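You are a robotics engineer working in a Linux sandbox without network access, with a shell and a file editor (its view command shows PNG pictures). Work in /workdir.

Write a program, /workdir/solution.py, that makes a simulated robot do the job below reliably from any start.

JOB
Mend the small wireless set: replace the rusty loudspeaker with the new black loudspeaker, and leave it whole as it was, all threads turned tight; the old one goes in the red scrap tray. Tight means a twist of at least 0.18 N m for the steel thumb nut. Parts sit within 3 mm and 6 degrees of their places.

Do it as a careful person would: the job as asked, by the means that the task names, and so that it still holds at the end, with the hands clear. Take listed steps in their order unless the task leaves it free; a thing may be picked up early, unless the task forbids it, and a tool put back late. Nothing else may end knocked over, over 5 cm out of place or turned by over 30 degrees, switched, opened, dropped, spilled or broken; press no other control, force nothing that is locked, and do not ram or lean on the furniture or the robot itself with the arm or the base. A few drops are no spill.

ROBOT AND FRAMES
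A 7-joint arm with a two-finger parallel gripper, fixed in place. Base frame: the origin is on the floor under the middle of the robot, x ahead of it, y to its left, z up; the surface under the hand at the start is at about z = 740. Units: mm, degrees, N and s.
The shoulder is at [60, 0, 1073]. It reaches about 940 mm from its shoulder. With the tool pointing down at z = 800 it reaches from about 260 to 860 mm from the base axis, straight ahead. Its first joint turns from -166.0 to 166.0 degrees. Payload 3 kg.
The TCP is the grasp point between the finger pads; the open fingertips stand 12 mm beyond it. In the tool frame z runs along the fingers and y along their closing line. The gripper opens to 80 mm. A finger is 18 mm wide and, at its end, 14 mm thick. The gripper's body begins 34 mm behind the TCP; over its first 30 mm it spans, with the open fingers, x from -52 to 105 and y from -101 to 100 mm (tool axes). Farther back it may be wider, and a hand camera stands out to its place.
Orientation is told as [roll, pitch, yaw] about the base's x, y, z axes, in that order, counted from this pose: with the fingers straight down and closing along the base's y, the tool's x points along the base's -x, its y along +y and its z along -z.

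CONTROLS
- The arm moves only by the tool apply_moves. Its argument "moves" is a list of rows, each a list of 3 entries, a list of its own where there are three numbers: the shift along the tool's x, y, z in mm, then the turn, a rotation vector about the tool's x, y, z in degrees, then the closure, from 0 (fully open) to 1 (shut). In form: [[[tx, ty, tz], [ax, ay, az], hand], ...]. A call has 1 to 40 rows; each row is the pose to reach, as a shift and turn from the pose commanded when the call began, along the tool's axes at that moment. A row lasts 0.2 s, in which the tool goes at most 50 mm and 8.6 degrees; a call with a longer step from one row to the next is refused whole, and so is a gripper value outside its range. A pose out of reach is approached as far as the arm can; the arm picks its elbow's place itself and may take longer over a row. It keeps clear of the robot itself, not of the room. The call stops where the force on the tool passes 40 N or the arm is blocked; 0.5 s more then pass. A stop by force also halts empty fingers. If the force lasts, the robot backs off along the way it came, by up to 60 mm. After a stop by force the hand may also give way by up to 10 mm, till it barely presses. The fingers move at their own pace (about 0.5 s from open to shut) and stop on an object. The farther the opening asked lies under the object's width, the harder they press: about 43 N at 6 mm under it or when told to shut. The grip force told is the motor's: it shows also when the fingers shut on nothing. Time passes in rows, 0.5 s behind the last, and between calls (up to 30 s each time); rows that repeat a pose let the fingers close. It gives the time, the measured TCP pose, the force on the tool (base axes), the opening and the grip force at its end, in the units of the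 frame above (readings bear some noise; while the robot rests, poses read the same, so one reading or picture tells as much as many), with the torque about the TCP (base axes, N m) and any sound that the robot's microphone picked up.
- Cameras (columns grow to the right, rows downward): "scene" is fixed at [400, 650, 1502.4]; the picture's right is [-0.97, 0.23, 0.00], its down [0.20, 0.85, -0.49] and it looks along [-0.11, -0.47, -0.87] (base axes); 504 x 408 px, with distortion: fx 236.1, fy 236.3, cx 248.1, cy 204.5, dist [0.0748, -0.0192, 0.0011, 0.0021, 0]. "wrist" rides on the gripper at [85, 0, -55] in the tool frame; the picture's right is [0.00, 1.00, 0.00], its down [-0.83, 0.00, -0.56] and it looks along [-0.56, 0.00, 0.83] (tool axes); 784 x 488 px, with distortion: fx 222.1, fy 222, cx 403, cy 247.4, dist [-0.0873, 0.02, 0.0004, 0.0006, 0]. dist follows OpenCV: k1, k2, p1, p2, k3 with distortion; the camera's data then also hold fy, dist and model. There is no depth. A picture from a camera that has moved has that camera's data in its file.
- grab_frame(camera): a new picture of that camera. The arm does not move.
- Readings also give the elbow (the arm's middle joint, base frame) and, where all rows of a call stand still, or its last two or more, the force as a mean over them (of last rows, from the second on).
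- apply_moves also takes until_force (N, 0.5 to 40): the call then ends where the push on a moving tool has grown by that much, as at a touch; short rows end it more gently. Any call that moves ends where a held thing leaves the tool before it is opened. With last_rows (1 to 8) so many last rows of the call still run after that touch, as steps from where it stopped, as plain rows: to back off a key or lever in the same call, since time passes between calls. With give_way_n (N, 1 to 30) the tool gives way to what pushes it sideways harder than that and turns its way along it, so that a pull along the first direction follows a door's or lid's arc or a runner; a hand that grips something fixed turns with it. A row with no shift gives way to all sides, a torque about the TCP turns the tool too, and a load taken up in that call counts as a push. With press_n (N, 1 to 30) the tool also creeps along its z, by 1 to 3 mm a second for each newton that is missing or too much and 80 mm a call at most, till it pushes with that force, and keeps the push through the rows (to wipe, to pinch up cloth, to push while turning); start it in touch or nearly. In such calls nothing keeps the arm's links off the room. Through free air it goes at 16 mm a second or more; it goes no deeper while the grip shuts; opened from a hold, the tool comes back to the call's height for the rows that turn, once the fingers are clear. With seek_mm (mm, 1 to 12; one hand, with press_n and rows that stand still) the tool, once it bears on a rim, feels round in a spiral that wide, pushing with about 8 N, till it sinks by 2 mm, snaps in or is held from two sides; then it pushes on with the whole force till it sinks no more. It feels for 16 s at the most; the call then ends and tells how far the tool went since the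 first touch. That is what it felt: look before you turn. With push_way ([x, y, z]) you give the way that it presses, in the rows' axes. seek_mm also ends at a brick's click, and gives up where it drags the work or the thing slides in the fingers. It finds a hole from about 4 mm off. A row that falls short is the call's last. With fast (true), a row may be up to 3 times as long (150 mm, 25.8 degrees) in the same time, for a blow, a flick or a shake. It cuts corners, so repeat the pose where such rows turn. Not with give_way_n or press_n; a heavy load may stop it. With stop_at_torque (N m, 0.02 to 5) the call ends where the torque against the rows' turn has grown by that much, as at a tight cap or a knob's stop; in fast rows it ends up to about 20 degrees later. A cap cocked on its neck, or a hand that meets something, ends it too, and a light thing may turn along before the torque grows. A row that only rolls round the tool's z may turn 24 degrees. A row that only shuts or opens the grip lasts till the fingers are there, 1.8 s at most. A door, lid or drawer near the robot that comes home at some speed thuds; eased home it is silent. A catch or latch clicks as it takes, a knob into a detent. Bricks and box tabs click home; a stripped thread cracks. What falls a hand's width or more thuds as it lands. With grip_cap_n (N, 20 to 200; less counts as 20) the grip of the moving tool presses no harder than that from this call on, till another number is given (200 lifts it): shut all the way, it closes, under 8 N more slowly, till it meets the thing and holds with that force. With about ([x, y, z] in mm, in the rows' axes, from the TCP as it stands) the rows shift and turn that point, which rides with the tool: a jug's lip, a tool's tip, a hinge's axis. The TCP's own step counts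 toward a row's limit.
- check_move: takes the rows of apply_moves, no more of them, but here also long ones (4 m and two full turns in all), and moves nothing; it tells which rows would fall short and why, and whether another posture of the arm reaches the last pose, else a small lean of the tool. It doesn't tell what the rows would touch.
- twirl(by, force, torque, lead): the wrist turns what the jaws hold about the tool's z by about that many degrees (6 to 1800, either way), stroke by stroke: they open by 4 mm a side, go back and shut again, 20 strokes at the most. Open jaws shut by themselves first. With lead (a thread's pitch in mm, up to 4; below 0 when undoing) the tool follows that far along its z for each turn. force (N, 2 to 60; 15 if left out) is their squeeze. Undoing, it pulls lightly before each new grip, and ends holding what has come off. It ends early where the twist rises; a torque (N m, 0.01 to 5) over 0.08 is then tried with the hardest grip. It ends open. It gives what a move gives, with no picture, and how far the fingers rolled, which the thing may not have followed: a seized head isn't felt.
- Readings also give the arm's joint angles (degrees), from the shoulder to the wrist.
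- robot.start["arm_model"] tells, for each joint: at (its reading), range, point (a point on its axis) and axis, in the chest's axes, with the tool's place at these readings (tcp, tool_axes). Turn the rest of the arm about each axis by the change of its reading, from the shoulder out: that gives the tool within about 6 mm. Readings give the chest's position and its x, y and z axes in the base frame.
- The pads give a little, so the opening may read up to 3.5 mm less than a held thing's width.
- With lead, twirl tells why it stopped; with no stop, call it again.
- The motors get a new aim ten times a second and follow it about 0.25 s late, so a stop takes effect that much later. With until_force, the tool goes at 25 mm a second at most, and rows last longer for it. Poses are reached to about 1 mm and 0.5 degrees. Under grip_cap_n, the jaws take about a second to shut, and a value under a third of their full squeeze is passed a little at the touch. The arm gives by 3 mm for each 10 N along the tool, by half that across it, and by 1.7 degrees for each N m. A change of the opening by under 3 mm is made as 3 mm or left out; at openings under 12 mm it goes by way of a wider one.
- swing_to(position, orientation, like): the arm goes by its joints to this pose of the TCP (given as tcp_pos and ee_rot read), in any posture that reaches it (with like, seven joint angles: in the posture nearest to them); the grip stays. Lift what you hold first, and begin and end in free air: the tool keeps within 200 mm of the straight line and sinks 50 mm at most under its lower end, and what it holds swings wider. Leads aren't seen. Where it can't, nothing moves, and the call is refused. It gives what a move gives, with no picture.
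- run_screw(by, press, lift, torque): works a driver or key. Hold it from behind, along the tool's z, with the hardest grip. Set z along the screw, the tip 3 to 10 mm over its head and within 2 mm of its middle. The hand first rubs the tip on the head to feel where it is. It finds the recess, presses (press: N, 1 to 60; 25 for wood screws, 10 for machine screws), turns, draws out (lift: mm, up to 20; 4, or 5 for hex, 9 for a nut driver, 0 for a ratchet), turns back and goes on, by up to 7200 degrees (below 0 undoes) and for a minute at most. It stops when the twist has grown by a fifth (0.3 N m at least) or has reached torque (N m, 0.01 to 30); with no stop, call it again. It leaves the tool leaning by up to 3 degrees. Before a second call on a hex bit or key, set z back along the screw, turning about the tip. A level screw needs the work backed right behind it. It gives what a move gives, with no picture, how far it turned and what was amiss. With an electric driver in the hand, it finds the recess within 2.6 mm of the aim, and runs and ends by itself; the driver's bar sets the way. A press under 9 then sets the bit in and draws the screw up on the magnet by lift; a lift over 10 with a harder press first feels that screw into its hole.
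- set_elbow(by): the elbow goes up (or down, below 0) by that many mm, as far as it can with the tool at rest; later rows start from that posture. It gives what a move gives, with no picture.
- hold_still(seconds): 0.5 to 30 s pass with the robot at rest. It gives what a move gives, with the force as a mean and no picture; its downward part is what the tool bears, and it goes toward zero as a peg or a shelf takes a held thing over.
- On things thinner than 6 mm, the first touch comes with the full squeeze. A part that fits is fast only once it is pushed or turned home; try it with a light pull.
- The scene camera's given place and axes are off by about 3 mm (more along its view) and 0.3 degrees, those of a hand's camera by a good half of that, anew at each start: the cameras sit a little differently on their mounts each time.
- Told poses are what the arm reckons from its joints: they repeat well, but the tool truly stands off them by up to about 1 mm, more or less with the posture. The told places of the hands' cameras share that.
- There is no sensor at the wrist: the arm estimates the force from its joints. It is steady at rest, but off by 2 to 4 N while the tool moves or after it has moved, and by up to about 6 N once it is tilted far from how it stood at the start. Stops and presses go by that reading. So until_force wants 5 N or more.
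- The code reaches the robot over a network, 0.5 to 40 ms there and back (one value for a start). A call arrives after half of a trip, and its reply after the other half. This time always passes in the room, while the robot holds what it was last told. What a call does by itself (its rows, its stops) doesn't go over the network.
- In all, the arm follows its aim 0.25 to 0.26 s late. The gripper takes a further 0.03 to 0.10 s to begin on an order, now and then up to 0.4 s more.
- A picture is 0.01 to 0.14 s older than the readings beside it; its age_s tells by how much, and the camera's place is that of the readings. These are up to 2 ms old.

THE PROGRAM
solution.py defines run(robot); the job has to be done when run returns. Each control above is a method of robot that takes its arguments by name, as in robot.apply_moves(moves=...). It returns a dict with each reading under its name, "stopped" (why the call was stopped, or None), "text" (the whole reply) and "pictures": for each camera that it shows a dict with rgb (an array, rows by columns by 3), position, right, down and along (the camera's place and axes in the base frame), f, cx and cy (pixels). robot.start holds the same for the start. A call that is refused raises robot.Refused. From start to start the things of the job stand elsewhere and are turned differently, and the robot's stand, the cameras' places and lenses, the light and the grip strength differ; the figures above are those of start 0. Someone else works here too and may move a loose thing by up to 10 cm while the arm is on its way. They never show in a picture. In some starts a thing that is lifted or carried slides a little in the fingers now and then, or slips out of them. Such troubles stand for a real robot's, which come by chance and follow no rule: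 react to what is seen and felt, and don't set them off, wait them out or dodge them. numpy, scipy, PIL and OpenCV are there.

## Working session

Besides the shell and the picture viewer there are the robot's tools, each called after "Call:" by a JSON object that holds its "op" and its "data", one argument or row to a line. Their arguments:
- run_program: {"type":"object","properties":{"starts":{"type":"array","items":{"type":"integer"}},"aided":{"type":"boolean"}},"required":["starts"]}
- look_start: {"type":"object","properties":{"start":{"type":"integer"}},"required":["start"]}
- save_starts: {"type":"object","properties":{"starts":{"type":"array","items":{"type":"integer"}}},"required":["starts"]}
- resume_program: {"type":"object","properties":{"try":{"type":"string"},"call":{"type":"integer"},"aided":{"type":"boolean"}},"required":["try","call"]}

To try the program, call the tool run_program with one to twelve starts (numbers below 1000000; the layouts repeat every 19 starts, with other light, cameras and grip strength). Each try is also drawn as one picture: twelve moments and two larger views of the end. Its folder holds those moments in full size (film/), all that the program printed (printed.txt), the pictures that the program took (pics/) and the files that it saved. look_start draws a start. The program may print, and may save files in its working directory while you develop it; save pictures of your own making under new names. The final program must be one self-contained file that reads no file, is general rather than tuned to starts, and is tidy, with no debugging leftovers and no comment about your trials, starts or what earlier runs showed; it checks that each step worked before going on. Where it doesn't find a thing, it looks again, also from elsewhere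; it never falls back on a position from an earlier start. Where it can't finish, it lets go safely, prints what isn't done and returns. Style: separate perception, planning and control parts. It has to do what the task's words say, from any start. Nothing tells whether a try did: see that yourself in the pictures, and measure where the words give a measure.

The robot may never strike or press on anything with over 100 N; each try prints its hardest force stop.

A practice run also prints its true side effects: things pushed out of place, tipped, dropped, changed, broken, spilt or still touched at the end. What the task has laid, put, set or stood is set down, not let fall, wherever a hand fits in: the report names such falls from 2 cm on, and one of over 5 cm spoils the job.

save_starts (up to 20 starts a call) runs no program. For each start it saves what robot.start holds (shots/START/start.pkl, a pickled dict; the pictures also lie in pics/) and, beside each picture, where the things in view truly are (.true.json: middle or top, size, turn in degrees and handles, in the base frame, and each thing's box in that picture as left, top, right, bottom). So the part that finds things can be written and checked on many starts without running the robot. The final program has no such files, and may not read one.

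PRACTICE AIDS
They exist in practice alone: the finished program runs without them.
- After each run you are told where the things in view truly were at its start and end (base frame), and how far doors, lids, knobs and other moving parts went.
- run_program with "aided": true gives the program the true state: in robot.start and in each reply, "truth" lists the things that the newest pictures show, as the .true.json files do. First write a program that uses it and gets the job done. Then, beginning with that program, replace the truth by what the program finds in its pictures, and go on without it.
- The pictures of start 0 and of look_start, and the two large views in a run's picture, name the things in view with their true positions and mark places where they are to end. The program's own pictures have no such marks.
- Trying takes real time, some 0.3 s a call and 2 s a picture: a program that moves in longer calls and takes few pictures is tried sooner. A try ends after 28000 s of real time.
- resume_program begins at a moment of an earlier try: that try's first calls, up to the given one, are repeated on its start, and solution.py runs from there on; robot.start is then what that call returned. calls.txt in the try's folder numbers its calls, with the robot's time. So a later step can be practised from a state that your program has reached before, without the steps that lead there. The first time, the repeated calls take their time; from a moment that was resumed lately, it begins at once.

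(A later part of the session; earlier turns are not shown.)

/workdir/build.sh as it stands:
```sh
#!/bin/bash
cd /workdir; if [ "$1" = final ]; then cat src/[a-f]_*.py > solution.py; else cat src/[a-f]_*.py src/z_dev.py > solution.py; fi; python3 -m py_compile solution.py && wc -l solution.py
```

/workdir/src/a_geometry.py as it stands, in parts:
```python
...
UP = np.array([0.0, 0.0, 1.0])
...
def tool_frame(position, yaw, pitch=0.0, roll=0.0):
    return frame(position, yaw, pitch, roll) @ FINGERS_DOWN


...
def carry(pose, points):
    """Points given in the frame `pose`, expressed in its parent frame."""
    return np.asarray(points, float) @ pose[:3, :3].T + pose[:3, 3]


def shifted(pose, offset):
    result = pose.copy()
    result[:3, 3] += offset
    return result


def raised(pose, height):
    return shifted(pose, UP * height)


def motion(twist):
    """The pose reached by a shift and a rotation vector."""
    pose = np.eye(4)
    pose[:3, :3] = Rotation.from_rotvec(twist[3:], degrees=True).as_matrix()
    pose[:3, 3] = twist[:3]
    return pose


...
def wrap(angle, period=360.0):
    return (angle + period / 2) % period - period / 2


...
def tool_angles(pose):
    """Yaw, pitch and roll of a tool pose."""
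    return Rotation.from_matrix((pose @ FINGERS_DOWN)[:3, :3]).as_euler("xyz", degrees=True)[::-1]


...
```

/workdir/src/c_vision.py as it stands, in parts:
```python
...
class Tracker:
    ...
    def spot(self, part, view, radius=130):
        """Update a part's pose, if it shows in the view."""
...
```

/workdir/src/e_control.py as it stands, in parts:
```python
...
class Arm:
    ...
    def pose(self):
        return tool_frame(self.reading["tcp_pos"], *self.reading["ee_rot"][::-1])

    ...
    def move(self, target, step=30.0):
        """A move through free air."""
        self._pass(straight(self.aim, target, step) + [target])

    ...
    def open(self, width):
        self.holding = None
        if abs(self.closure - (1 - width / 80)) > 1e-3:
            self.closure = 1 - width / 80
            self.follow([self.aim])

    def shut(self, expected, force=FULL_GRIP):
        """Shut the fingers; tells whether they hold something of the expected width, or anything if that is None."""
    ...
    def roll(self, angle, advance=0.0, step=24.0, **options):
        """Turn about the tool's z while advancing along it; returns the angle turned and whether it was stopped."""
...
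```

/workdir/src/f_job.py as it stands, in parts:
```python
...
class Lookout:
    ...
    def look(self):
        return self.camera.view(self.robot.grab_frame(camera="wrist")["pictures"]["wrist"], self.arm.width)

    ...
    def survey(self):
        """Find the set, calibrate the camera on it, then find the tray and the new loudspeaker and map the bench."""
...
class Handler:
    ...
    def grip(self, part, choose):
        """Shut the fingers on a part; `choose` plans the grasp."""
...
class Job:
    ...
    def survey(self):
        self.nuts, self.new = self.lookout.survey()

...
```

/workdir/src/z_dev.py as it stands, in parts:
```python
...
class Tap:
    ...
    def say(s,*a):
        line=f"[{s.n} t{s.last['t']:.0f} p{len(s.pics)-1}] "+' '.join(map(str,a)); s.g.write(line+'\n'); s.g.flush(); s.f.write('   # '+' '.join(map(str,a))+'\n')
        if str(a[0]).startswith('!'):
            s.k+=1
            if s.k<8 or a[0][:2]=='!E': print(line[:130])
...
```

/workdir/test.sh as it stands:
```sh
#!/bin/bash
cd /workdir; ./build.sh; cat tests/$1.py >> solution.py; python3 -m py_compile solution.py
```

```bash
cd /workdir && cat src/e_control.py && cat src/z_dev.py && cat calls.py && ls runs/033_start27 && tail -30 runs/033_start27/steps.log | cut -c1-260
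```

```text
# =============================================================================
# Control
# =============================================================================

def fractions(rows):
    """Shares of a move after each row, for a move worth `rows` full rows that starts and ends gently."""
    if rows <= 1:
        return np.ones(1)
    ends = [0.35, 0.7] if rows > 3 else [0.5]
    speeds = np.array(ends + [1.0] * max(0, int(np.ceil(rows - 2 * sum(ends)))) + ends[::-1])
    return np.cumsum(speeds) / speeds.sum()


def along(corners, step, turn):
    """Poses, one a row, on the path through the corners; a row goes at most `step` mm and `turn` degrees."""
    legs = np.array([twist_of(inverse(a) @ b) for a, b in zip(corners, corners[1:])])
    rows = np.maximum(np.linalg.norm(legs[:, :3], axis=1) / step, np.linalg.norm(legs[:, 3:], axis=1) / turn) + 1e-6
    places = np.interp(fractions(rows.sum()) * rows.sum(), np.r_[0, np.cumsum(rows)], np.arange(len(corners)))
    return [corners[k] @ motion(legs[k] * (place - k))
            for place, k in zip(places, np.minimum(places.astype(int), len(legs) - 1))]


def straight(start, end, step=40.0, turn=8.0):
    return along([start, end], step, turn)


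class Arm:
    """Moves the tool to poses given in the base frame."""

    FULL_GRIP = 200
    CLEAR = TABLE + STUD_TOP + 30       # things are carried with their foot at this height

    def __init__(self, robot, kinematics):
        self.robot, self.kinematics = robot, kinematics
        self.reading = robot.start
        self.aim = self.pose            # the pose last commanded
        self.closure = 0.0
        self.holding = None             # the least finger width at which the held part is still there

    @property
    def pose(self):
        return tool_frame(self.reading["tcp_pos"], *self.reading["ee_rot"][::-1])

    @property
    def width(self):
        return self.reading["grip_width"]

    def _take_reading(self, reply):
        """Keep the reply; tells whether the call was stopped or fell short."""
        before, self.reading = self.pose, reply
        miss = twist_of(inverse(self.aim) @ self.pose)
        short = (bool(reply["stopped"]) or np.linalg.norm(miss[3:]) > 4.5
                 or np.linalg.norm(miss[:3]) > 7 + 0.02 * gap(before, self.pose))
        if short:
            self.aim = self.pose
        if self.holding and self.width < self.holding:
            self.holding = None
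            raise Dropped("the part has left the fingers")
        return short

    def follow(self, poses, **options):
        """Go through the poses, one a row; tells whether the last one was reached without a stop."""
        while poses:
            twists = [twist_of(inverse(self.aim) @ pose) for pose in poses[:40]]
            count = next((k for k, twist in enumerate(twists) if np.linalg.norm(twist[3:]) > 170), len(twists))
            rows = [[twist[:3].tolist(), twist[3:].tolist(), self.closure] for twist in twists[:count]]
            self.aim, poses = poses[count - 1], poses[count:]
            if self._take_reading(self.robot.apply_moves(moves=rows, **options)):
                return False
        return True

    def move(self, target, step=30.0):
        """A move through free air."""
        self._pass(straight(self.aim, target, step) + [target])

    def _pass(self, poses):
        if not self.follow(poses):
            raise Trouble("the arm was stopped on its way")

    def feel(self, target, force, step=2.0, **options):
        """A move that ends at a touch; tells whether there was one."""
        return not self.follow(straight(self.aim, target, step, turn=3.0), until_force=force, **options)

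    def settle(self, target, hop=8.0, within=0.3):
        """Come down exactly to the target, making up for the joints' friction by small hops."""
        self.move(raised(target, hop))
        for attempt in range(3):
            if attempt:
                self.aim = self.pose
                self.follow(straight(self.aim, raised(target, hop), 10))
            else:
                self.aim = self.pose
            self.follow(straight(self.aim, target, 10))
            if gap(self.pose, target) < within:
                break
        self.aim = raised(target, self.pose[2, 3] - target[2, 3])

    def travel(self, target, hanging=12.0):
        """Up, across and down to the target, with something `hanging` that far under the TCP."""
        start = self.aim
        if gap(start, target) < 25 and np.linalg.norm(twist_of(inverse(start) @ target)[3:]) < 10:
            return self.move(target, 40)
        height = self.CLEAR + hanging + (0 if self.holding else 45)
        first, last = (raised(pose, max(0, height - pose[2, 3])) for pose in (start, target))
        posture = self.kinematics.posture(last)
        if posture is None:
            last = self.kinematics.drawn_in(last)
            posture = self.kinematics.posture(last, spare=-np.inf)
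        poses = straight(start, first) if first[2, 3] > start[2, 3] + 1 else []
        if not self.holding:
            self._pass(poses)
            poses = []
        if self.holding or not self._swing(last, posture):
            poses += self._arc(first, last, posture)
        if np.linalg.norm(last[:3, 3] - target[:3, 3]) > 1:
            poses += straight(last, target)
        if poses:
            self._pass(poses + [target])

    def _swing(self, target, posture):
        """Go by the joints, which also sets the elbow upright again; tells whether there was a way."""
        try:
            reply = self.robot.swing_to(position=target[:3, 3].tolist(), orientation=tool_angles(target)[::-1].tolist(),
                                        like=posture.tolist())
        except self.robot.Refused:
            return False
        self.aim = target
        if self._take_reading(reply):
            raise Trouble("the arm was stopped on its way")
        return True

    def _arc(self, start, end, posture):
        """A path round the robot's base that stays in reach and within the range of the last joint."""
        postures = self.reading["joint angles"], posture
        ends = np.array([[*self.kinematics.polar(pose[:3, 3]), pose[2, 3], self.kinematics.twist(pose, joints[6]),
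                          *tool_angles(pose)[1:]] for pose, joints in zip((start, end), postures)])

        def between(share):
            radius, bearing, height, twist, pitch, roll = ends[0] + share * (ends[1] - ends[0])
            return tool_frame(self.kinematics.place(radius, bearing, height), bearing - twist, pitch, roll)

        return along([start, *(self.kinematics.drawn_in(between(share)) for share in np.linspace(0, 1, 21)[1:-1]), end],
                     44.0, 8.2)

    def open(self, width):
        self.holding = None
        if abs(self.closure - (1 - width / 80)) > 1e-3:
            self.closure = 1 - width / 80
            self.follow([self.aim])

    def shut(self, expected, force=FULL_GRIP):
        """Shut the fingers; tells whether they hold something of the expected width, or anything if that is None."""
        self.closure = 1.0
        self.follow([self.aim], grip_cap_n=force)
        if expected is None or self.width > expected + 2.5:
            self.follow([self.aim] * 3)
        if expected is None:
            self.holding = 4.0 if self.width > 4 else None
        else:
            self.holding = expected - 5 if abs(self.width - expected) < 2.5 else None
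        return self.holding is not None

    def roll(self, angle, advance=0.0, step=24.0, **options):
        """Turn about the tool's z while advancing along it; returns the angle turned and whether it was stopped."""
        count = max(1, int(np.ceil(abs(angle) / step)))
        rows = [[[0, 0, advance * k / count], [0, 0, angle * k / count], self.closure] for k in range(1, count + 1)]
        before = self.reading["joint angles"][6]
        self.aim = self.aim @ motion((0, 0, advance, 0, 0, angle))
        stopped = self._take_reading(self.robot.apply_moves(moves=rows, **options))
        return (self.reading["joint angles"][6] - before if stopped else angle), stopped

    def roll_room(self):
        """How far the tool may roll backward and forward."""
        return self.kinematics.limits[6] + (16, -16) - self.reading["joint angles"][6]




# ---- development logging
import pickle, time, traceback
np.set_printoptions(suppress=True, precision=2, linewidth=220)
TRUE={'nut':'steel thumb nut','cover':'midget back cover','shelf':'plywood shelf','clamp':'white speaker clamp','speaker':'loudspeaker','tray':'red scrap tray','cabinet':'midget radio cabinet'}
class Tap:
    def __init__(s,r): s.r=r; s.start=r.start; s.Refused=r.Refused; s.n=s.k=0; s.pics=[]; s.last=r.start; s.f=open('calls.log','w'); s.g=open('steps.log','w'); s.job=None; s.truth=[]
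    def __getattr__(s,name):
        def call(**kw):
            rep=getattr(s.r,name)(**kw); s.n+=1; s.last={**s.last,**rep}; rep0=rep; rep=s.last; s.truth=rep.get('truth',[])
            o={k:v for k,v in kw.items() if k not in('moves','like','camera','position','orientation')}
            s.f.write(f"{s.n} {name[:5]} {len(kw.get('moves',()))} {o} t{rep['t']} {rep['tcp_pos']} {rep['ee_rot']} F{rep['wrist_force']} T{rep['wrist_torque']} w{rep['grip_width']} J{np.round(rep['joint angles']).astype(int).tolist()} {(rep['stopped'] or '')[:90]}\n"); s.f.flush()
            if name=='apply_moves' and not rep['stopped'] and 'short' in rep0['text']: s.say('!text',rep0['text'][:300].replace('\n',' '))
            if name=='grab_frame':
                m={k:v for k,v in rep.items() if k!='pictures'}; m['pictures']={'wrist':{k:v for k,v in rep['pictures']['wrist'].items() if k!='rgb'}}; j=s.job
                m.update(n=s.n,mount=j.lookout.camera.mount,bench=j.tracker.palette.bench if j.tracker.palette else None,parts=[(p.name,p.pose,p.in_hand,p.seated,p.astray,p.seat) for p in j.scene.parts])
                s.pics.append(m)
            return rep0
        return call
    def say(s,*a):
        line=f"[{s.n} t{s.last['t']:.0f} p{len(s.pics)-1}] "+' '.join(map(str,a)); s.g.write(line+'\n'); s.g.flush(); s.f.write('   # '+' '.join(map(str,a))+'\n')
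        if str(a[0]).startswith('!'):
            s.k+=1
            if s.k<8 or a[0][:2]=='!E': print(line[:130])
    def err(s,part,pose):
        c=carry(pose,(0,0,(part.shape.corners[:,2].max())/2))
        if part.kind=='cabinet': T=[t for t in s.truth if t['name']==TRUE['cabinet']]
        else: T=[t for t in s.truth if TRUE[part.kind] in t['name'] and 'centre' in t and 'goal' not in t['name']]
        if not T: return ''
        t=min(T,key=lambda t:np.linalg.norm(c-t['centre'])); tc=np.array(t['centre'])
        if part.kind=='cabinet': tc=tc+7*direction(t['yaw']+90)
        return f"err{np.round(c-tc,1)} dyaw{wrap(yaw_of(pose)-t['yaw'],part.shape.symmetry or 360) if part.shape.symmetry or part.kind=='speaker' else 0:.1f} tilt{tilt_of(pose):.1f}/{t['tilt']}"
real_run=run
def run(robot):
    tap=Tap(robot); R=[]
    def hook(cls,name,after=None,before=None):
        f=getattr(cls,name)
        def g(self,*a,**k):
            if before: before(self,*a)
            r=f(self,*a,**k)
            if after: after(r,self,*a)
            return r
        setattr(cls,name,g)
    hook(Job,'__init__',lambda r,j,*a:setattr(tap,'job',j))
    hook(Finder,'refine',lambda r,*a:R.append(r.rating))
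    def top():
        v=f"{max(R):.2f}/{len(R)}" if R else ''; R.clear(); return v
    clr=lambda *a:R.clear()
    cab=lambda t:(t.scene.cabinet.pose[:2,3],round(yaw_of(t.scene.cabinet.pose),2),tap.err(t.scene.cabinet,t.scene.cabinet.pose)[:22])
    hook(Tracker,'_spot_loose',lambda r,t,p,*a:tap.say(' loose',p.name,r,top(),p.pose[:3,3],tap.err(p,p.pose)),clr)
    hook(Tracker,'on_seat',lambda r,t,p,*a:tap.say(' seat',p.name,r,top(),twist_of(inverse(t.scene.seat_of(p))@p.pose),tap.err(p,p.pose)),clr)
    hook(Tracker,'spot_cabinet',lambda r,t,*a:tap.say('  cab',r,top(),*cab(t)),clr)
    hook(Tracker,'follow_cabinet',lambda r,t,*a:tap.say('  cab+',top(),*cab(t)),clr)
    H={}
    def held(r,t,v):
        p=t.scene.held; d=twist_of(inverse(H[0])@p.in_hand)
        tap.say('!slid' if np.abs(d).max()>3 else ' held',p.name,top(),p.in_hand[:3,3],'d',d.round(1),'w',tap.job.arm.width,tap.err(p,v.tool@p.in_hand))
    hook(Tracker,'measure_held',held,lambda t,v:(R.clear(),H.update({0:t.scene.held.in_hand})))
    hook(Lookout,'_scan',lambda r,j,v,sh,*a:tap.say(' scan',sh.name,top(),len(v),r[:3,3],round(yaw_of(r),1)),clr)
    hook(WristCamera,'calibrate',lambda r,c,*a:tap.say(' calib',round(r.rating,2),twist_of(inverse(c.told_mount)@c.mount),r.pose[:3,3]))
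    N=[0]
    hook(Arm,'settle',lambda r,a,t,*x:(N.__setitem__(0,N[0]+1),tap.say(' settle',a.pose[:3,3]-t[:3,3])))
    hook(Handler,'_thread',lambda r,h,*a:N[0]>1 and tap.say('!probes',h.scene.held.name,N[0]),lambda *a:N.__setitem__(0,0))
    hook(Arm,'shut',lambda r,a,*x:r or tap.say('!shut missed',a.width))
    hook(Handler,'_tighten',lambda r,a,*x:tap.say(' tighten',r))
    hook(Handler,'_reach_for',lambda r,h,p,t:r or tap.say('!reach again',p.name,p.pose[:3,3].round()))
    hook(BenchMap,'__init__',lambda r,b,*a:pickle.dump({k:v for k,v in b.__dict__.items() if k!='points'},open('bench.pkl','wb')))
    for c,ns in((Job,('put_aside','fit','scrap','fasten','regroup','inspect')),(Handler,('take','park','insert','screw_down','lay_in_tray')),(Lookout,('search',))):
        for n in ns: hook(c,n,None,lambda j,*a,n=n:tap.say(n.upper(),a[0].name if a and hasattr(a[0],'name') else ''))
    hook(Handler,'_lower',lambda r,h,p:tap.say(' lower' if r else '!lower',r,p.spot[:3,3],'tilt',round(tilt_of(p.attitude)),'dz',round(h.arm.pose[2,3]-p.tool(h.scene.held)[2,3],1)))
    def trouble(self,*a): Exception.__init__(self,*a); tap.say('!TROUBLE',*a,tap.last['tcp_pos'])
    Trouble.__init__=trouble
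    t0=time.process_time()
    try: main(Job(tap),tap) if 'main' in globals() else real_run(tap)
    except Exception: tap.say('!EXCEPTION'); print(traceback.format_exc()[-500:])
    tap.say('!END cpu',round(time.process_time()-t0)); cam=tap.job.lookout.camera
    pickle.dump(dict(start={k:v for k,v in robot.start.items() if k!='pictures'},told=cam.told_mount,mount=cam.mount,pics=tap.pics),open('meta.pkl','wb'))
import re,ast,numpy as np
def calls(d):
    out=[]
    for l in open(f'/workdir/runs/{d}/calls.log'):
        m=re.match(r'(\d+) (\w+) (\d+) (\{.*?\}) t([\d.]+) (\[.*?\]) (\[.*?\]) F(\[.*?\]) T(\[.*?\]) w([\d.]+) J(\[.*?\]) ?(.*)',l)
        if m:
            g=m.groups(); e=ast.literal_eval
            out.append(dict(n=int(g[0]),name=g[1],rows=int(g[2]),opt=e(g[3]),t=float(g[4]),p=np.array(e(g[5])),r=np.array(e(g[6])),F=np.array(e(g[7])),T=np.array(e(g[8])),w=float(g[9]),J=np.array(e(g[10])),stop=g[11]))
    return out
def strokes(d,a,b):
    C=calls(d); tot=0
    for x,y,z in zip(C,C[1:],C[2:]):
        if a<=y['n']<=b and y['w']<27 and x['w']<27 and abs(y['J'][6]-x['J'][6])>20:
            dy=(y['r'][2]-x['r'][2])%360; tot+=dy
            print(y['n'],x['opt'],f"turn {dy:.0f} tot {tot:.0f} ({tot%360:.0f}) z {x['p'][2]}>{y['p'][2]} dxy {np.round(y['p'][:2]-x['p'][:2],1)} w {x['w']}>{y['w']} dT {y['T'][2]-z['T'][2]:.2f} dF {np.round(y['F']-z['F'],1)}")
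bench.pkl
calls.log
calls.txt
film
film.png
meta.pkl
pics
printed.txt
solution.py
steps.log
[571 t835 p71]  seat thumb nut True 0.81/3 [0.42 0.02 0.65 0.   0.   0.  ] err[-0.6  0.2  0.2] dyaw0.0 tilt0.0/0
[577 t842 p71] cycle 14 F
[580 t844 p72] angle 72
[580 t844 p72]   cab True 0.86/10 [535.01 222.62] -45.33 err[0.1 0.7 0. ] dyaw-
[580 t844 p72]  seat thumb nut True 0.83/3 [0.36 0.01 0.95 0.   0.   0.  ] err[-0.1  0.2  0.4] dyaw0.0 tilt0.0/0
[586 t851 p72] cycle 15 S
[589 t857 p73] angle 70
[589 t857 p73]   cab True 0.85/10 [534.66 222.74] -45.23 err[-0.3  0.8  0. ] dy
[589 t857 p73]  seat thumb nut True 0.81/3 [0.62 0.04 0.91 0.   0.   0.  ] err[-0.2  0.2  0.4] dyaw0.0 tilt0.0/0
[595 t864 p73] cycle 16 S
[598 t870 p74] angle 73
[598 t870 p74]   cab True 0.87/10 [534.86 222.65] -45.29 err[-0.1  0.7  0. ] dy
[598 t870 p74]  seat thumb nut True 0.84/3 [0.42 0.03 1.01 0.   0.   0.  ] err[-0.2  0.2  0.5] dyaw0.0 tilt0.0/0
[604 t876 p74] cycle 17 F
[607 t878 p75] angle 73
[607 t878 p75]   cab True 0.85/10 [534.62 222.64] -45.26 err[-0.3  0.7  0. ] dy
[607 t878 p75]  seat thumb nut True 0.81/3 [ 0.6  -0.03  0.98  0.    0.    0.  ] err[-0.3  0.   0.5] dyaw0.0 tilt0.0/0
[613 t885 p75] cycle 18 T
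[614 t892 p75] twirl t: 891.7 tcp_pos: [585.8, 171.5, 854.9] ee_rot: [0.5, 0.4, 135.3] wrist_force: [-1.4, 0.1, -1.1] mean force: [-1.34, 0.02, -1.07] wrist_torque: [-0.2, -0.21, -0.16] grip_width: 38.6 finger_force: 0.0 
[616 t892 p76] angle 72
[616 t892 p76]   cab True 0.84/10 [534.21 222.78] -45.29 err[-0.7  0.8  0. ] dy
[616 t892 p76]  seat thumb nut True 0.78/3 [0.56 0.04 0.68 0.   0.   0.  ] err[-0.7  0.2  0.2] dyaw0.0 tilt0.0/0
[622 t899 p76] cycle 19 F
[625 t901 p77] angle 71
[625 t901 p77]   cab True 0.90/10 [534.09 222.53] -45.5 err[-0.9  0.6  0. ] dy
[625 t901 p77]  seat thumb nut True 0.84/3 [0.6  0.03 1.11 0.   0.   0.  ] err[-0.   0.8  0.6] dyaw0.0 tilt0.0/0
[631 t908 p77] cycle 20 T
[632 t920 p77] twirl t: 919.5 tcp_pos: [585.8, 170.6, 861.5] ee_rot: [-0.1, -0.2, 64.0] wrist_force: [-0.9, -2.2, -0.2] mean force: [-0.78, -2.13, -0.27] wrist_torque: [0.04, -0.23, -0.08] grip_width: 38.2 finger_force: 0
[634 t920 p78] angle -57
[636 t922 p78] !END cpu 37
```

```bash
cd /workdir && grep -nE "^(6(0[4-9]|1[0-9]|2[0-9]|3[0-9])) " runs/033_start27/calls.log | cut -c1-260; tail -8 runs/033_start27/calls.txt | cut -c1-600
```

```text
886:604 apply 1 {'grip_cap_n': 200} t876.4 [585.7, 170.7, 854.6] [0.0, 0.1, 62.9] F[-1.1, -1.8, -0.4] T[-0.05, -0.04, -0.05] w24.6 J[4, 21, 14, 127, -9, 33, -38] 
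888:605 apply 3 {} t877.5 [586.5, 170.6, 854.9] [0.0, 0.2, 135.7] F[0.4, -3.3, 0.3] T[0.09, -0.27, -0.12] w24.6 J[-9, 23, 27, 126, -18, 34, -105] 
889:606 apply 1 {} t878.3 [585.8, 171.7, 855.0] [-0.1, 0.2, 135.2] F[-0.2, -0.8, 1.2] T[-0.09, -0.16, -0.15] w37.8 J[-9, 23, 27, 126, -18, 34, -104] 
890:607 grab_ 0 {} t878.3 [585.8, 171.7, 855.0] [-0.1, 0.2, 135.2] F[-0.2, -0.8, 1.2] T[-0.09, -0.16, -0.15] w37.8 J[-9, 23, 27, 126, -18, 34, -104] 
894:608 apply 2 {} t879.5 [585.9, 171.7, 855.1] [-0.1, 0.2, 136.1] F[-0.1, -2.0, 0.3] T[0.08, -0.12, -0.08] w37.8 J[-9, 23, 27, 126, -18, 34, -105] 
895:609 apply 1 {'grip_cap_n': 200} t880.4 [585.9, 171.7, 855.0] [-0.1, 0.2, 136.0] F[-0.1, -2.0, 0.4] T[0.05, -0.1, -0.11] w24.6 J[-9, 23, 27, 126, -18, 34, -105] 
896:610 apply 7 {} t882.4 [586.2, 171.4, 854.8] [0.0, 0.1, 60.4] F[1.5, -0.8, 0.9] T[0.07, -0.05, 0.05] w24.6 J[4, 21, 14, 127, -9, 33, -36] 
897:611 apply 1 {} t883.3 [585.9, 171.4, 854.6] [0.0, 0.1, 60.4] F[-1.0, -1.7, 0.8] T[-0.04, -0.23, -0.04] w37.8 J[4, 21, 14, 127, -9, 33, -36] 
898:612 apply 2 {} t884.2 [585.5, 171.7, 854.7] [0.0, 0.1, 63.1] F[-0.8, -1.4, 0.0] T[0.0, -0.18, -0.1] w37.8 J[3, 21, 14, 127, -10, 33, -38] 
899:613 apply 1 {'grip_cap_n': 200} t885.1 [585.8, 171.4, 854.6] [0.0, 0.1, 63.0] F[1.2, -2.4, 0.1] T[0.06, 0.11, -0.13] w25.0 J[3, 21, 14, 127, -10, 33, -38] 
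901:614 twirl 0 {'by': -72, 'force': 60} t891.7 [585.8, 171.5, 854.9] [0.5, 0.4, 135.3] F[-1.4, 0.1, -1.1] T[-0.2, -0.21, -0.16] w38.6 J[-9, 23, 26, 126, -19, 35, -104] 
903:615 apply 1 {} t892.4 [585.8, 171.5, 854.9] [0.5, 0.4, 135.3] F[-1.3, 0.0, -1.2] T[-0.19, -0.2, -0.16] w38.6 J[-9, 23, 26, 126, -19, 35, -104] 
904:616 grab_ 0 {} t892.4 [585.8, 171.5, 854.9] [0.5, 0.4, 135.3] F[-1.3, 0.0, -1.2] T[-0.19, -0.2, -0.16] w38.6 J[-9, 23, 26, 126, -19, 35, -104] 
908:617 apply 2 {} t893.6 [585.1, 170.5, 855.8] [0.0, -0.1, 135.3] F[-0.3, -1.5, -0.6] T[-0.06, -0.21, -0.2] w38.6 J[-10, 23, 27, 126, -18, 34, -105] 
909:618 apply 1 {'grip_cap_n': 200} t894.5 [585.5, 170.8, 855.3] [0.2, -0.1, 135.3] F[0.9, -0.4, -0.7] T[-0.15, -0.16, -0.14] w24.6 J[-10, 23, 27, 126, -18, 35, -105] 
910:619 apply 7 {} t896.5 [585.4, 170.6, 855.3] [0.4, 0.0, 59.9] F[-0.2, -1.3, -0.7] T[-0.09, -0.24, -0.08] w24.6 J[4, 21, 14, 127, -8, 34, -36] 
911:620 apply 1 {} t897.4 [585.2, 170.7, 855.2] [-0.1, 0.0, 59.9] F[-0.1, -2.1, 0.5] T[0.04, -0.19, -0.05] w37.4 J[4, 21, 14, 127, -9, 33, -36] 
912:621 apply 2 {} t898.3 [585.3, 170.7, 855.3] [-0.1, 0.0, 63.2] F[-1.3, -0.9, 0.3] T[-0.01, -0.42, -0.13] w37.4 J[3, 21, 14, 127, -10, 33, -39] 
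913:622 apply 1 {'grip_cap_n': 200} t899.2 [585.3, 170.7, 855.3] [-0.1, 0.0, 63.2] F[-0.7, -0.8, 0.5] T[0.0, -0.36, -0.17] w24.6 J[3, 21, 14, 127, -10, 33, -38] 
915:623 apply 3 {} t900.4 [585.4, 170.7, 855.6] [0.1, -0.2, 135.6] F[0.2, -2.1, -1.2] T[0.07, -0.15, -0.13] w24.6 J[-10, 23, 27, 126, -18, 35, -105] 
916:624 apply 1 {} t901.3 [585.4, 170.8, 855.5] [0.1, -0.2, 135.1] F[1.6, -1.6, -0.8] T[-0.07, -0.06, -0.16] w37.4 J[-10, 23, 27, 126, -18, 34, -105] 
917:625 grab_ 0 {} t901.3 [585.4, 170.8, 855.5] [0.1, -0.2, 135.1] F[1.6, -1.6, -0.8] T[-0.07, -0.06, -0.16] w37.4 J[-10, 23, 27, 126, -18, 34, -105] 
921:626 apply 2 {} t902.5 [585.4, 170.7, 855.6] [0.1, -0.2, 134.2] F[-1.3, -0.1, -0.9] T[-0.23, -0.28, -0.13] w37.4 J[-10, 23, 27, 126, -18, 34, -104] 
922:627 apply 1 {'grip_cap_n': 200} t903.5 [585.4, 170.7, 855.6] [0.1, -0.2, 134.1] F[-1.5, -0.3, -1.0] T[-0.21, -0.31, -0.12] w24.6 J[-10, 23, 27, 126, -18, 34, -104] 
923:628 apply 7 {} t905.4 [585.4, 170.7, 855.5] [0.1, 0.0, 61.4] F[-0.9, -5.1, 0.5] T[0.38, -0.27, -0.09] w24.6 J[3, 21, 14, 127, -9, 33, -37] 
924:629 apply 1 {} t906.3 [585.3, 170.6, 855.4] [0.1, 0.0, 61.4] F[-1.5, -4.8, 0.2] T[0.36, -0.41, -0.27] w37.4 J[3, 21, 14, 127, -9, 33, -37] 
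925:630 apply 2 {} t907.2 [585.4, 170.6, 855.5] [0.1, 0.0, 63.1] F[1.1, -2.7, -0.9] T[0.18, 0.01, -0.36] w37.4 J[3, 21, 14, 127, -9, 33, -39] 
926:631 apply 1 {'grip_cap_n': 200} t908.2 [585.4, 170.7, 855.5] [0.0, 0.0, 63.0] F[1.0, -2.6, -0.8] T[0.19, 0.0, -0.32] w24.6 J[3, 21, 14, 127, -9, 33, -38] 
928:632 twirl 0 {'by': -72, 'force': 60} t919.5 [585.8, 170.6, 861.5] [-0.1, -0.2, 64.0] F[-0.9, -2.2, -0.2] T[0.04, -0.23, -0.08] w38.2 J[3, 20, 15, 127, -9, 34, -40] it turns too hard, or the strokes slip, at about 0.64 N m
930:633 apply 1 {} t920.2 [585.8, 170.6, 861.5] [-0.1, -0.2, 64.0] F[-0.8, -2.1, -0.2] T[0.02, -0.22, -0.07] w38.2 J[3, 20, 15, 127, -9, 34, -40] 
931:634 grab_ 0 {} t920.2 [585.8, 170.6, 861.5] [-0.1, -0.2, 64.0] F[-0.8, -2.1, -0.2] T[0.02, -0.22, -0.07] w38.2 J[3, 20, 15, 127, -9, 34, -40] 
933:635 apply 1 {} t921.0 [585.8, 170.6, 861.5] [-0.1, -0.2, 64.0] F[-1.0, -2.3, -0.3] T[0.04, -0.23, -0.07] w44.5 J[3, 20, 15, 127, -9, 34, -40] 
934:636 apply 5 {} t922.5 [586.2, 170.4, 921.5] [-0.1, -0.2, 64.0] F[-0.3, -1.9, -1.9] T[0.07, -0.25, -0.25] w44.5 J[2, 13, 17, 126, -6, 41, -42] 
629 906.3 s apply_moves
630 907.2 s apply_moves
631 908.2 s apply_moves
632 919.5 s twirl
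633 920.2 s apply_moves
634 920.2 s grab_frame
635 921.0 s apply_moves
636 922.5 s apply_moves
```

```bash
cd /workdir && for s in 27 24 5 8; do echo == $s; cat runs/032_start$s/printed.txt | cut -c1-400; done; grep -n "angle -" runs/032_start27/steps.log; grep -l "passed\|limit" runs/*/calls.log | head -30; grep -h "passed\|limit" runs/*/calls.log | cut -c1-330 | head -20
```

```text
== 27
-69
3 5 4 -63
[185 t214 p22] !END cpu 19
== 24
2 2 2 1 2 2
-8 -8 -8 -8 -8 -8
[372 t409 p36] !END cpu 22
== 5
2 2 4 3 4 3
-6 -6 -6 -7 -6 -6
[378 t411 p36] !END cpu 22
== 8
-6 -8 -8 -9 -8 -9
4 4 5 4 4 4
[390 t414 p36] !END cpu 22
runs/022_start0/calls.log
runs/024_start3/calls.log
runs/031_start24/calls.log
runs/031_start27/calls.log
145 apply 10 {'until_force': 5} t240.5 [579.1, 10.0, 754.7] [0.0, 0.1, 102.5] F[-0.8, 2.0, 1.6] T[-0.2, -0.02, 0.0] w24.4 J[-11, 32, 10, 130, -17, 19, -89] stopped in row 8: the force on the tool passed its limit at 40 N (the readings are from af
273 apply 22 {} t435.9 [708.3, 221.1, 819.8] [-0.6, 2.0, 1.1] F[-1.6, 0.9, 0.2] T[-0.1, -0.4, 0.08] w51.0 J[33, 45, -17, 92, 16, 48, 8] stopped in row 5: the force on the tool passed its limit at 40 N (the readings are from af
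300 apply 13 {} t493.0 [711.5, 220.9, 821.6] [-0.5, 1.9, -20.8] F[-3.5, 0.8, 1.2] T[0.1, -0.36, 0.0] w51.0 J[44, 49, -31, 90, 31, 51, 22] stopped in row 6: the force on the tool passed its limit at 40 N (the readings are from af
90 apply 10 {'until_force': 5} t156.5 [519.4, 179.6, 755.2] [0.0, 0.0, 166.3] F[1.7, 1.0, 0.7] T[-0.16, 0.12, 0.1] w24.8 J[3, 30, 15, 135, -25, 17, -127] stopped in row 7: the force on the tool passed its limit at 40 N (the readings are from af
106 apply 7 {} t169.6 [794.3, 164.6, 858.8] [0.0, 0.6, 73.0] F[-1.4, -3.0, -2.5] T[-0.06, -0.32, 0.02] w24.7 J[10, 51, 3, 72, -4, 57, -58] stopped in row 3: the force on the tool passed its limit at 319 N (the readings are from a
37 apply 7 {} t61.2 [505.1, 283.7, 861.2] [-0.2, -0.6, 79.3] F[-4.7, -1.7, -4.6] T[-0.15, 0.23, -0.24] w25.0 J[30, 16, 2, 132, -1, 31, -46] stopped in row 2: the force on the tool passed its limit at 457 N (the readings are from a
```

```bash
cd /workdir && cat > tests/cyc2.py <<'EOF'

def main(job,tap):
    job.survey(); arm=job.arm; h=job.handler; rng=np.random.default_rng()
    for idx,nut in enumerate(job.nuts):
        h.grip(nut,job.planner.grasp_on_seat); home=arm.aim
        def state():
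            v=job.lookout.look(); T=[t for t in tap.truth if 'thumb nut' in t['name'] and 'goal' not in t['name']]; C=[t for t in tap.truth if 'radio cabinet' in t['name']]
            return int(wrap(min(T,key=lambda t:np.linalg.norm(nut.pose[:2,3]-t['centre'][:2]))['yaw']-C[0]['yaw'])),v
        s0=state()[0]; out=f'{s0}:'
        if idx==0:
            for k in range(12):
                st=None
                for j in range(4):
                    rows=[[[0,0,a/360],[0,0,a],1.0] for _ in range(5) for a in (-24,-48,-72,-72,-48,-24,0,0)]
                    rep=tap.apply_moves(moves=rows); arm.reading=rep
                    if rep['stopped']: st=rep['stopped']; break
                arm.open(38); s,v=state(); tap.say('angle',s); out+=f' {s}'
                if st or s<s0-35: out+=f' JAM {str(st)[:75]}'; break
                job.tracker.spot(nut,v); home=tool_frame(carry(nut.pose,UP*14.5),tool_angles(home)[0]); arm.move(home); arm.shut(25)
        else:
            for k in range(45):
                m=rng.choice(list('FS')); tap.say('cycle',k,m)
                st=arm.roll(-72,-0.2,step=24 if m=='F' else 4)[1] and arm.reading['stopped']
                arm.open(38); s,v=state(); tap.say('angle',s)
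                if s<s0-35 or st: out+=f" JAM loosen {k}{m} {s} {str(st)[:75]}"; break
                job.tracker.spot(nut,v)
                home=tool_frame(carry(nut.pose,UP*14.5),tool_angles(home)[0])
                arm.move(home@motion((0,0,0,0,0,s0-s))); arm.shut(25)
                st=arm.roll(s-s0+rng.uniform(0,4),0.2,step=12)[1] and arm.reading['stopped']; arm.open(38)
                s,v=state(); tap.say('angle back',s)
                if s<s0-35 or st: out+=f" JAM tighten {k} {s} {str(st)[:75]}"; break
                arm.move(shifted(home,rng.normal(0,.4,3))); arm.shut(25)
        print(out); arm.open(44); arm.aim=arm.pose; arm.move(raised(arm.aim,60))
EOF
./test.sh cyc2
```

```text
2238 solution.py
```

Call:
{"op": "run_program", "data": {
  "starts": [27,46,65,24,5,100,101,102,104,105],
  "aided": true
}}

```text
start 27: the program ran to its end; ended at 492 s after 199 calls; force stops 0; side effects: none; picture: runs/034_start27/film.png
truly, at the start (base frame, mm): midget radio cabinet middle [547.0, 220.0, 798.0], turned -49.0 degrees; new black loudspeaker middle [338.0, 501.0, 764.0], turned 114.0 degrees; midget back cover middle [552.0, 225.0, 848.0], turned -49.0 degrees; steel thumb nut middle [505.0, 279.0, 848.0], turned -49.0 degrees; steel thumb nut middle [600.0, 171.0, 848.0], turned -49.0 degrees; red scrap tray top [470.0, 628.0, 744.0], turned 135.0 degrees
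truly, at the end (base frame, mm): midget radio cabinet middle [539.0, 221.0, 798.0], turned -49.0 degrees; new black loudspeaker middle [338.0, 501.0, 764.0], turned 114.0 degrees; midget back cover middle [545.0, 226.0, 848.0], turned -49.0 degrees; steel thumb nut middle [498.0, 281.0, 848.0], turned -123.0 degrees; steel thumb nut middle [591.0, 171.0, 848.0], turned -141.0 degrees; red scrap tray top [470.0, 628.0, 744.0], turned 135.0 degrees; silver valve screen middle [879.0, -9.0, 771.0], turned -45.0 degrees; silver valve screen middle [933.0, 45.0, 771.0], turned -45.0 degrees; radio leaflet middle [861.0, 515.0, 873.0], turned -42.0 degrees; cream tuning drum middle [918.0, -89.0, 758.0], turned -45.0 degrees
0: -7 -8 -7 -7 -7 -9 -8 -8 -74 JAM None
1: JAM tighten 7 -92 False
[199 t492 p39] !END cpu 27

start 46: the program ran to its end; ended at 620 s after 514 calls; force stops 0; side effects: none; picture: runs/034_start46/film.png
truly, at the start (base frame, mm): midget radio cabinet middle [547.0, 220.0, 798.0], turned -49.0 degrees; new black loudspeaker middle [338.0, 501.0, 764.0], turned 114.0 degrees; midget back cover middle [552.0, 225.0, 848.0], turned -49.0 degrees; steel thumb nut middle [505.0, 279.0, 848.0], turned -49.0 degrees; steel thumb nut middle [600.0, 171.0, 848.0], turned -49.0 degrees; red scrap tray top [470.0, 628.0, 744.0], turned 135.0 degrees
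truly, at the end (base frame, mm): midget radio cabinet middle [538.0, 225.0, 798.0], turned -49.0 degrees; new black loudspeaker middle [338.0, 501.0, 764.0], turned 114.0 degrees; midget back cover middle [544.0, 229.0, 848.0], turned -49.0 degrees; steel thumb nut middle [497.0, 284.0, 848.0], turned -126.0 degrees; steel thumb nut middle [591.0, 175.0, 848.0], turned -51.0 degrees; red scrap tray top [470.0, 628.0, 744.0], turned 135.0 degrees; silver valve screen middle [879.0, -9.0, 771.0], turned -45.0 degrees; silver valve screen middle [933.0, 45.0, 771.0], turned -45.0 degrees; radio leaflet middle [861.0, 515.0, 873.0], turned -42.0 degrees
0: -8 -78 JAM None
0:
[514 t620 p106] !END cpu 39

start 65: the program ran to its end; ended at 710 s after 324 calls; force stops 0; side effects: none; picture: runs/034_start65/film.png
truly, at the start (base frame, mm): midget radio cabinet middle [547.0, 220.0, 798.0], turned -49.0 degrees; new black loudspeaker middle [338.0, 501.0, 764.0], turned 114.0 degrees; midget back cover middle [552.0, 225.0, 848.0], turned -49.0 degrees; steel thumb nut middle [505.0, 279.0, 848.0], turned -49.0 degrees; steel thumb nut middle [600.0, 171.0, 848.0], turned -49.0 degrees; red scrap tray top [470.0, 628.0, 744.0], turned 135.0 degrees
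truly, at the end (base frame, mm): midget radio cabinet middle [548.0, 217.0, 798.0], turned -49.0 degrees; new black loudspeaker middle [338.0, 501.0, 764.0], turned 114.0 degrees; midget back cover middle [554.0, 222.0, 848.0], turned -48.0 degrees; steel thumb nut middle [506.0, 276.0, 848.0], turned 80.0 degrees; steel thumb nut middle [601.0, 168.0, 848.0], turned -136.0 degrees; red scrap tray top [470.0, 628.0, 744.0], turned 135.0 degrees; silver valve screen middle [879.0, -9.0, 771.0], turned -45.0 degrees; silver valve screen middle [933.0, 45.0, 771.0], turned -45.0 degrees; cream tuning drum middle [918.0, -89.0, 758.0], turned -45.0 degrees; radio leaflet middle [861.0, 515.0, 873.0], turned -42.0 degrees; grey valve middle [963.0, -44.0, 783.0], turned -35.0 degrees
0: 126 126 126 126 127 127 127 127 127 128 128 128
0: JAM tighten 17 -87 False
[324 t710 p62] !END cpu 33

start 24: the program ran to its end; ended at 569 s after 503 calls; force stops 0; side effects: none; picture: runs/034_start24/film.png
truly, at the start (base frame, mm): midget radio cabinet middle [761.0, 230.0, 798.0], turned -69.0 degrees; new black loudspeaker middle [520.0, 330.0, 764.0], turned 130.0 degrees; midget back cover middle [768.0, 233.0, 848.0], turned -69.0 degrees; steel thumb nut middle [742.0, 300.0, 848.0], turned -69.0 degrees; steel thumb nut middle [794.0, 166.0, 848.0], turned -69.0 degrees; red scrap tray top [605.0, 527.0, 744.0], turned -119.0 degrees; red scrap tray middle [605.0, 527.0, 754.0], turned 61.0 degrees
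truly, at the end (base frame, mm): midget radio cabinet middle [784.0, 210.0, 798.0], turned -62.0 degrees; new black loudspeaker middle [520.0, 330.0, 764.0], turned 130.0 degrees; midget back cover middle [791.0, 213.0, 848.0], turned -62.0 degrees; steel thumb nut middle [757.0, 277.0, 848.0], turned -148.0 degrees; steel thumb nut middle [824.0, 149.0, 848.0], turned -66.0 degrees; red scrap tray top [605.0, 527.0, 744.0], turned -119.0 degrees; silver valve screen middle [1056.0, -45.0, 771.0], turned -45.0 degrees; silver valve screen middle [1109.0, 9.0, 771.0], turned -45.0 degrees; radio leaflet middle [1007.0, 482.0, 873.0], turned -37.0 degrees; grey valve middle [1140.0, -79.0, 783.0], turned -35.0 degrees; cream tuning drum middle [1095.0, -124.0, 758.0], turned -45.0 degrees; glass valve middle [1185.0, -34.0, 792.0], turned -60.0 degrees
0: -86 JAM stopped in row 40: the held thing left the tool; the commanded pose is now 
0:
[503 t569 p105] !END cpu 39

start 5: the program ran to its end; ended at 1026 s after 596 calls; force stops 0; side effects: none; picture: runs/034_start5/film.png
truly, at the start (base frame, mm): midget radio cabinet middle [761.0, 230.0, 798.0], turned -69.0 degrees; new black loudspeaker middle [520.0, 330.0, 764.0], turned 130.0 degrees; midget back cover middle [768.0, 233.0, 848.0], turned -69.0 degrees; steel thumb nut middle [742.0, 300.0, 848.0], turned -69.0 degrees; steel thumb nut middle [794.0, 166.0, 848.0], turned -69.0 degrees; red scrap tray top [605.0, 527.0, 744.0], turned -119.0 degrees
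truly, at the end (base frame, mm): midget radio cabinet middle [780.0, 217.0, 798.0], turned -65.0 degrees; new black loudspeaker middle [520.0, 330.0, 764.0], turned 130.0 degrees; midget back cover middle [786.0, 220.0, 848.0], turned -65.0 degrees; steel thumb nut middle [756.0, 286.0, 848.0], turned -61.0 degrees; steel thumb nut middle [817.0, 155.0, 848.0], turned -69.0 degrees; red scrap tray top [605.0, 527.0, 744.0], turned -119.0 degrees; silver valve screen middle [1056.0, -45.0, 771.0], turned -45.0 degrees; silver valve screen middle [1109.0, 9.0, 771.0], turned -45.0 degrees; radio leaflet middle [1007.0, 482.0, 873.0], turned -37.0 degrees; grey valve middle [1140.0, -79.0, 783.0], turned -35.0 degrees; cream tuning drum middle [1095.0, -124.0, 758.0], turned -45.0 degrees; glass valve middle [1185.0, -34.0, 792.0], turned -60.0 degrees
0: 3 3 3 3 3 3 4 4 4 4 4 4
0:
[596 t1026 p116] !END cpu 41

start 100: the program ran to its end; ended at 1021 s after 596 calls; force stops 0; side effects: none; picture: runs/034_start100/film.png
truly, at the start (base frame, mm): midget radio cabinet middle [761.0, 230.0, 798.0], turned -69.0 degrees; new black loudspeaker middle [520.0, 330.0, 764.0], turned 130.0 degrees; midget back cover middle [768.0, 233.0, 848.0], turned -69.0 degrees; steel thumb nut middle [742.0, 300.0, 848.0], turned -69.0 degrees; steel thumb nut middle [794.0, 166.0, 848.0], turned -69.0 degrees; red scrap tray top [605.0, 527.0, 744.0], turned -119.0 degrees
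truly, at the end (base frame, mm): midget radio cabinet middle [788.0, 223.0, 798.0], turned -62.0 degrees; new black loudspeaker middle [520.0, 330.0, 764.0], turned 130.0 degrees; midget back cover middle [795.0, 226.0, 848.0], turned -62.0 degrees; steel thumb nut middle [760.0, 290.0, 848.0], turned -57.0 degrees; steel thumb nut middle [829.0, 163.0, 848.0], turned -64.0 degrees; red scrap tray top [605.0, 527.0, 744.0], turned -119.0 degrees; silver valve screen middle [1056.0, -45.0, 771.0], turned -45.0 degrees; silver valve screen middle [1109.0, 9.0, 771.0], turned -45.0 degrees; radio leaflet middle [1007.0, 482.0, 873.0], turned -37.0 degrees; grey valve middle [1140.0, -79.0, 783.0], turned -35.0 degrees; cream tuning drum middle [1095.0, -124.0, 758.0], turned -45.0 degrees; glass valve middle [1185.0, -34.0, 792.0], turned -60.0 degrees
0: 2 3 4 3 4 4 4 4 4 4 4 4
0:
[596 t1021 p116] !END cpu 40

start 101: the program ran to its end; ended at 892 s after 578 calls; force stops 0; side effects: none; picture: runs/034_start101/film.png
truly, at the start (base frame, mm): midget radio cabinet middle [767.0, 210.0, 798.0], turned -68.0 degrees; new black loudspeaker middle [491.0, 286.0, 764.0], turned -113.0 degrees; midget back cover middle [773.0, 213.0, 848.0], turned -68.0 degrees; steel thumb nut middle [746.0, 280.0, 848.0], turned -68.0 degrees; steel thumb nut middle [800.0, 146.0, 848.0], turned -68.0 degrees; red scrap tray top [540.0, 557.0, 744.0], turned 135.0 degrees
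truly, at the end (base frame, mm): midget radio cabinet middle [754.0, 211.0, 798.0], turned -70.0 degrees; new black loudspeaker middle [491.0, 286.0, 764.0], turned -113.0 degrees; midget back cover middle [761.0, 213.0, 848.0], turned -70.0 degrees; steel thumb nut middle [737.0, 281.0, 848.0], turned -149.0 degrees; steel thumb nut middle [786.0, 145.0, 848.0], turned -73.0 degrees; red scrap tray top [540.0, 557.0, 744.0], turned 135.0 degrees; silver valve screen middle [1003.0, -26.0, 771.0], turned -45.0 degrees; silver valve screen middle [950.0, -80.0, 771.0], turned -45.0 degrees; radio leaflet middle [932.0, 458.0, 873.0], turned -45.0 degrees; glass valve middle [1079.0, -69.0, 792.0], turned -60.0 degrees; grey valve middle [1034.0, -115.0, 783.0], turned -35.0 degrees; valve stand middle [1057.0, -138.0, 748.0], turned -45.0 degrees; black valve middle [1126.0, -116.0, 789.0], turned -5.0 degrees
0: 0 0 1 0 0 0 0 0 -1 -80 JAM None
0:
[578 t892 p114] !END cpu 40

start 102: the program ran to its end; ended at 981 s after 596 calls; force stops 0; side effects: none; picture: runs/034_start102/film.png
truly, at the start (base frame, mm): midget radio cabinet middle [771.0, 291.0, 798.0], turned -62.0 degrees; new black loudspeaker middle [405.0, 506.0, 764.0], turned -86.0 degrees; midget back cover middle [777.0, 295.0, 848.0], turned -62.0 degrees; steel thumb nut middle [743.0, 358.0, 848.0], turned -62.0 degrees; steel thumb nut middle [811.0, 231.0, 848.0], turned -62.0 degrees; red scrap tray top [576.0, 663.0, 744.0], turned 135.0 degrees
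truly, at the end (base frame, mm): midget radio cabinet middle [768.0, 285.0, 798.0], turned -64.0 degrees; new black loudspeaker middle [405.0, 506.0, 764.0], turned -86.0 degrees; midget back cover middle [774.0, 289.0, 848.0], turned -64.0 degrees; steel thumb nut middle [743.0, 353.0, 848.0], turned -64.0 degrees; steel thumb nut middle [806.0, 224.0, 848.0], turned -67.0 degrees; red scrap tray top [576.0, 663.0, 744.0], turned 135.0 degrees; silver valve screen middle [985.0, 26.0, 771.0], turned -45.0 degrees; silver valve screen middle [1039.0, 80.0, 771.0], turned -45.0 degrees; radio leaflet middle [923.0, 542.0, 873.0], turned -38.0 degrees; grey valve middle [1069.0, -8.0, 783.0], turned -35.0 degrees; glass valve middle [1114.0, 37.0, 792.0], turned -60.0 degrees; cream tuning drum middle [1024.0, -54.0, 758.0], turned -45.0 degrees; valve stand middle [1092.0, -32.0, 748.0], turned -45.0 degrees; black valve middle [1161.0, -10.0, 789.0], turned -5.0 degrees
0: 0 0 0 0 0 0 0 0 0 0 0 0
1:
[596 t981 p116] !END cpu 40

start 104: the program ran to its end; ended at 889 s after 499 calls; force stops 0; side effects: none; picture: runs/034_start104/film.png
truly, at the start (base frame, mm): midget radio cabinet middle [725.0, 257.0, 798.0], turned -47.0 degrees; new black loudspeaker middle [308.0, 403.0, 764.0], turned -165.0 degrees; midget back cover middle [730.0, 262.0, 848.0], turned -47.0 degrees; steel thumb nut middle [682.0, 315.0, 848.0], turned -47.0 degrees; steel thumb nut middle [779.0, 210.0, 848.0], turned -47.0 degrees; red scrap tray top [505.0, 593.0, 744.0], turned 135.0 degrees
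truly, at the end (base frame, mm): midget radio cabinet middle [729.0, 258.0, 798.0], turned -46.0 degrees; new black loudspeaker middle [308.0, 403.0, 764.0], turned -165.0 degrees; midget back cover middle [734.0, 263.0, 848.0], turned -46.0 degrees; steel thumb nut middle [684.0, 315.0, 848.0], turned -32.0 degrees; steel thumb nut middle [784.0, 211.0, 848.0], turned -126.0 degrees; red scrap tray top [505.0, 593.0, 744.0], turned 135.0 degrees; radio leaflet middle [890.0, 446.0, 873.0], turned -53.0 degrees; cream tuning drum middle [953.0, -124.0, 758.0], turned -45.0 degrees; valve stand middle [1022.0, -103.0, 748.0], turned -45.0 degrees
0: 2 4 7 13 14 14 14 14 14 14 15 15
1: JAM loosen 35F -80 False
[499 t890 p97] !END cpu 47

start 105: the program ran to its end; ended at 1009 s after 596 calls; force stops 0; side effects: none; picture: runs/034_start105/film.png
truly, at the start (base frame, mm): midget radio cabinet middle [624.0, 229.0, 798.0], turned -109.0 degrees; new black loudspeaker middle [338.0, 476.0, 764.0], turned -5.0 degrees; midget back cover middle [631.0, 227.0, 848.0], turned -109.0 degrees; steel thumb nut middle [654.0, 295.0, 848.0], turned -109.0 degrees; steel thumb nut middle [607.0, 159.0, 848.0], turned -109.0 degrees; red scrap tray top [470.0, 628.0, 744.0], turned 135.0 degrees
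truly, at the end (base frame, mm): midget radio cabinet middle [609.0, 233.0, 798.0], turned -108.0 degrees; new black loudspeaker middle [338.0, 476.0, 764.0], turned -5.0 degrees; midget back cover middle [616.0, 231.0, 848.0], turned -108.0 degrees; steel thumb nut middle [638.0, 300.0, 848.0], turned -110.0 degrees; steel thumb nut middle [595.0, 163.0, 848.0], turned -99.0 degrees; red scrap tray top [470.0, 628.0, 744.0], turned 135.0 degrees; radio leaflet middle [829.0, 454.0, 873.0], turned -42.0 degrees; red scrap tray middle [470.0, 628.0, 754.0], turned -45.0 degrees
0: 4 6 6 6 6 6 7 7 7 7 7 9
0:
[596 t1009 p116] !END cpu 40
```

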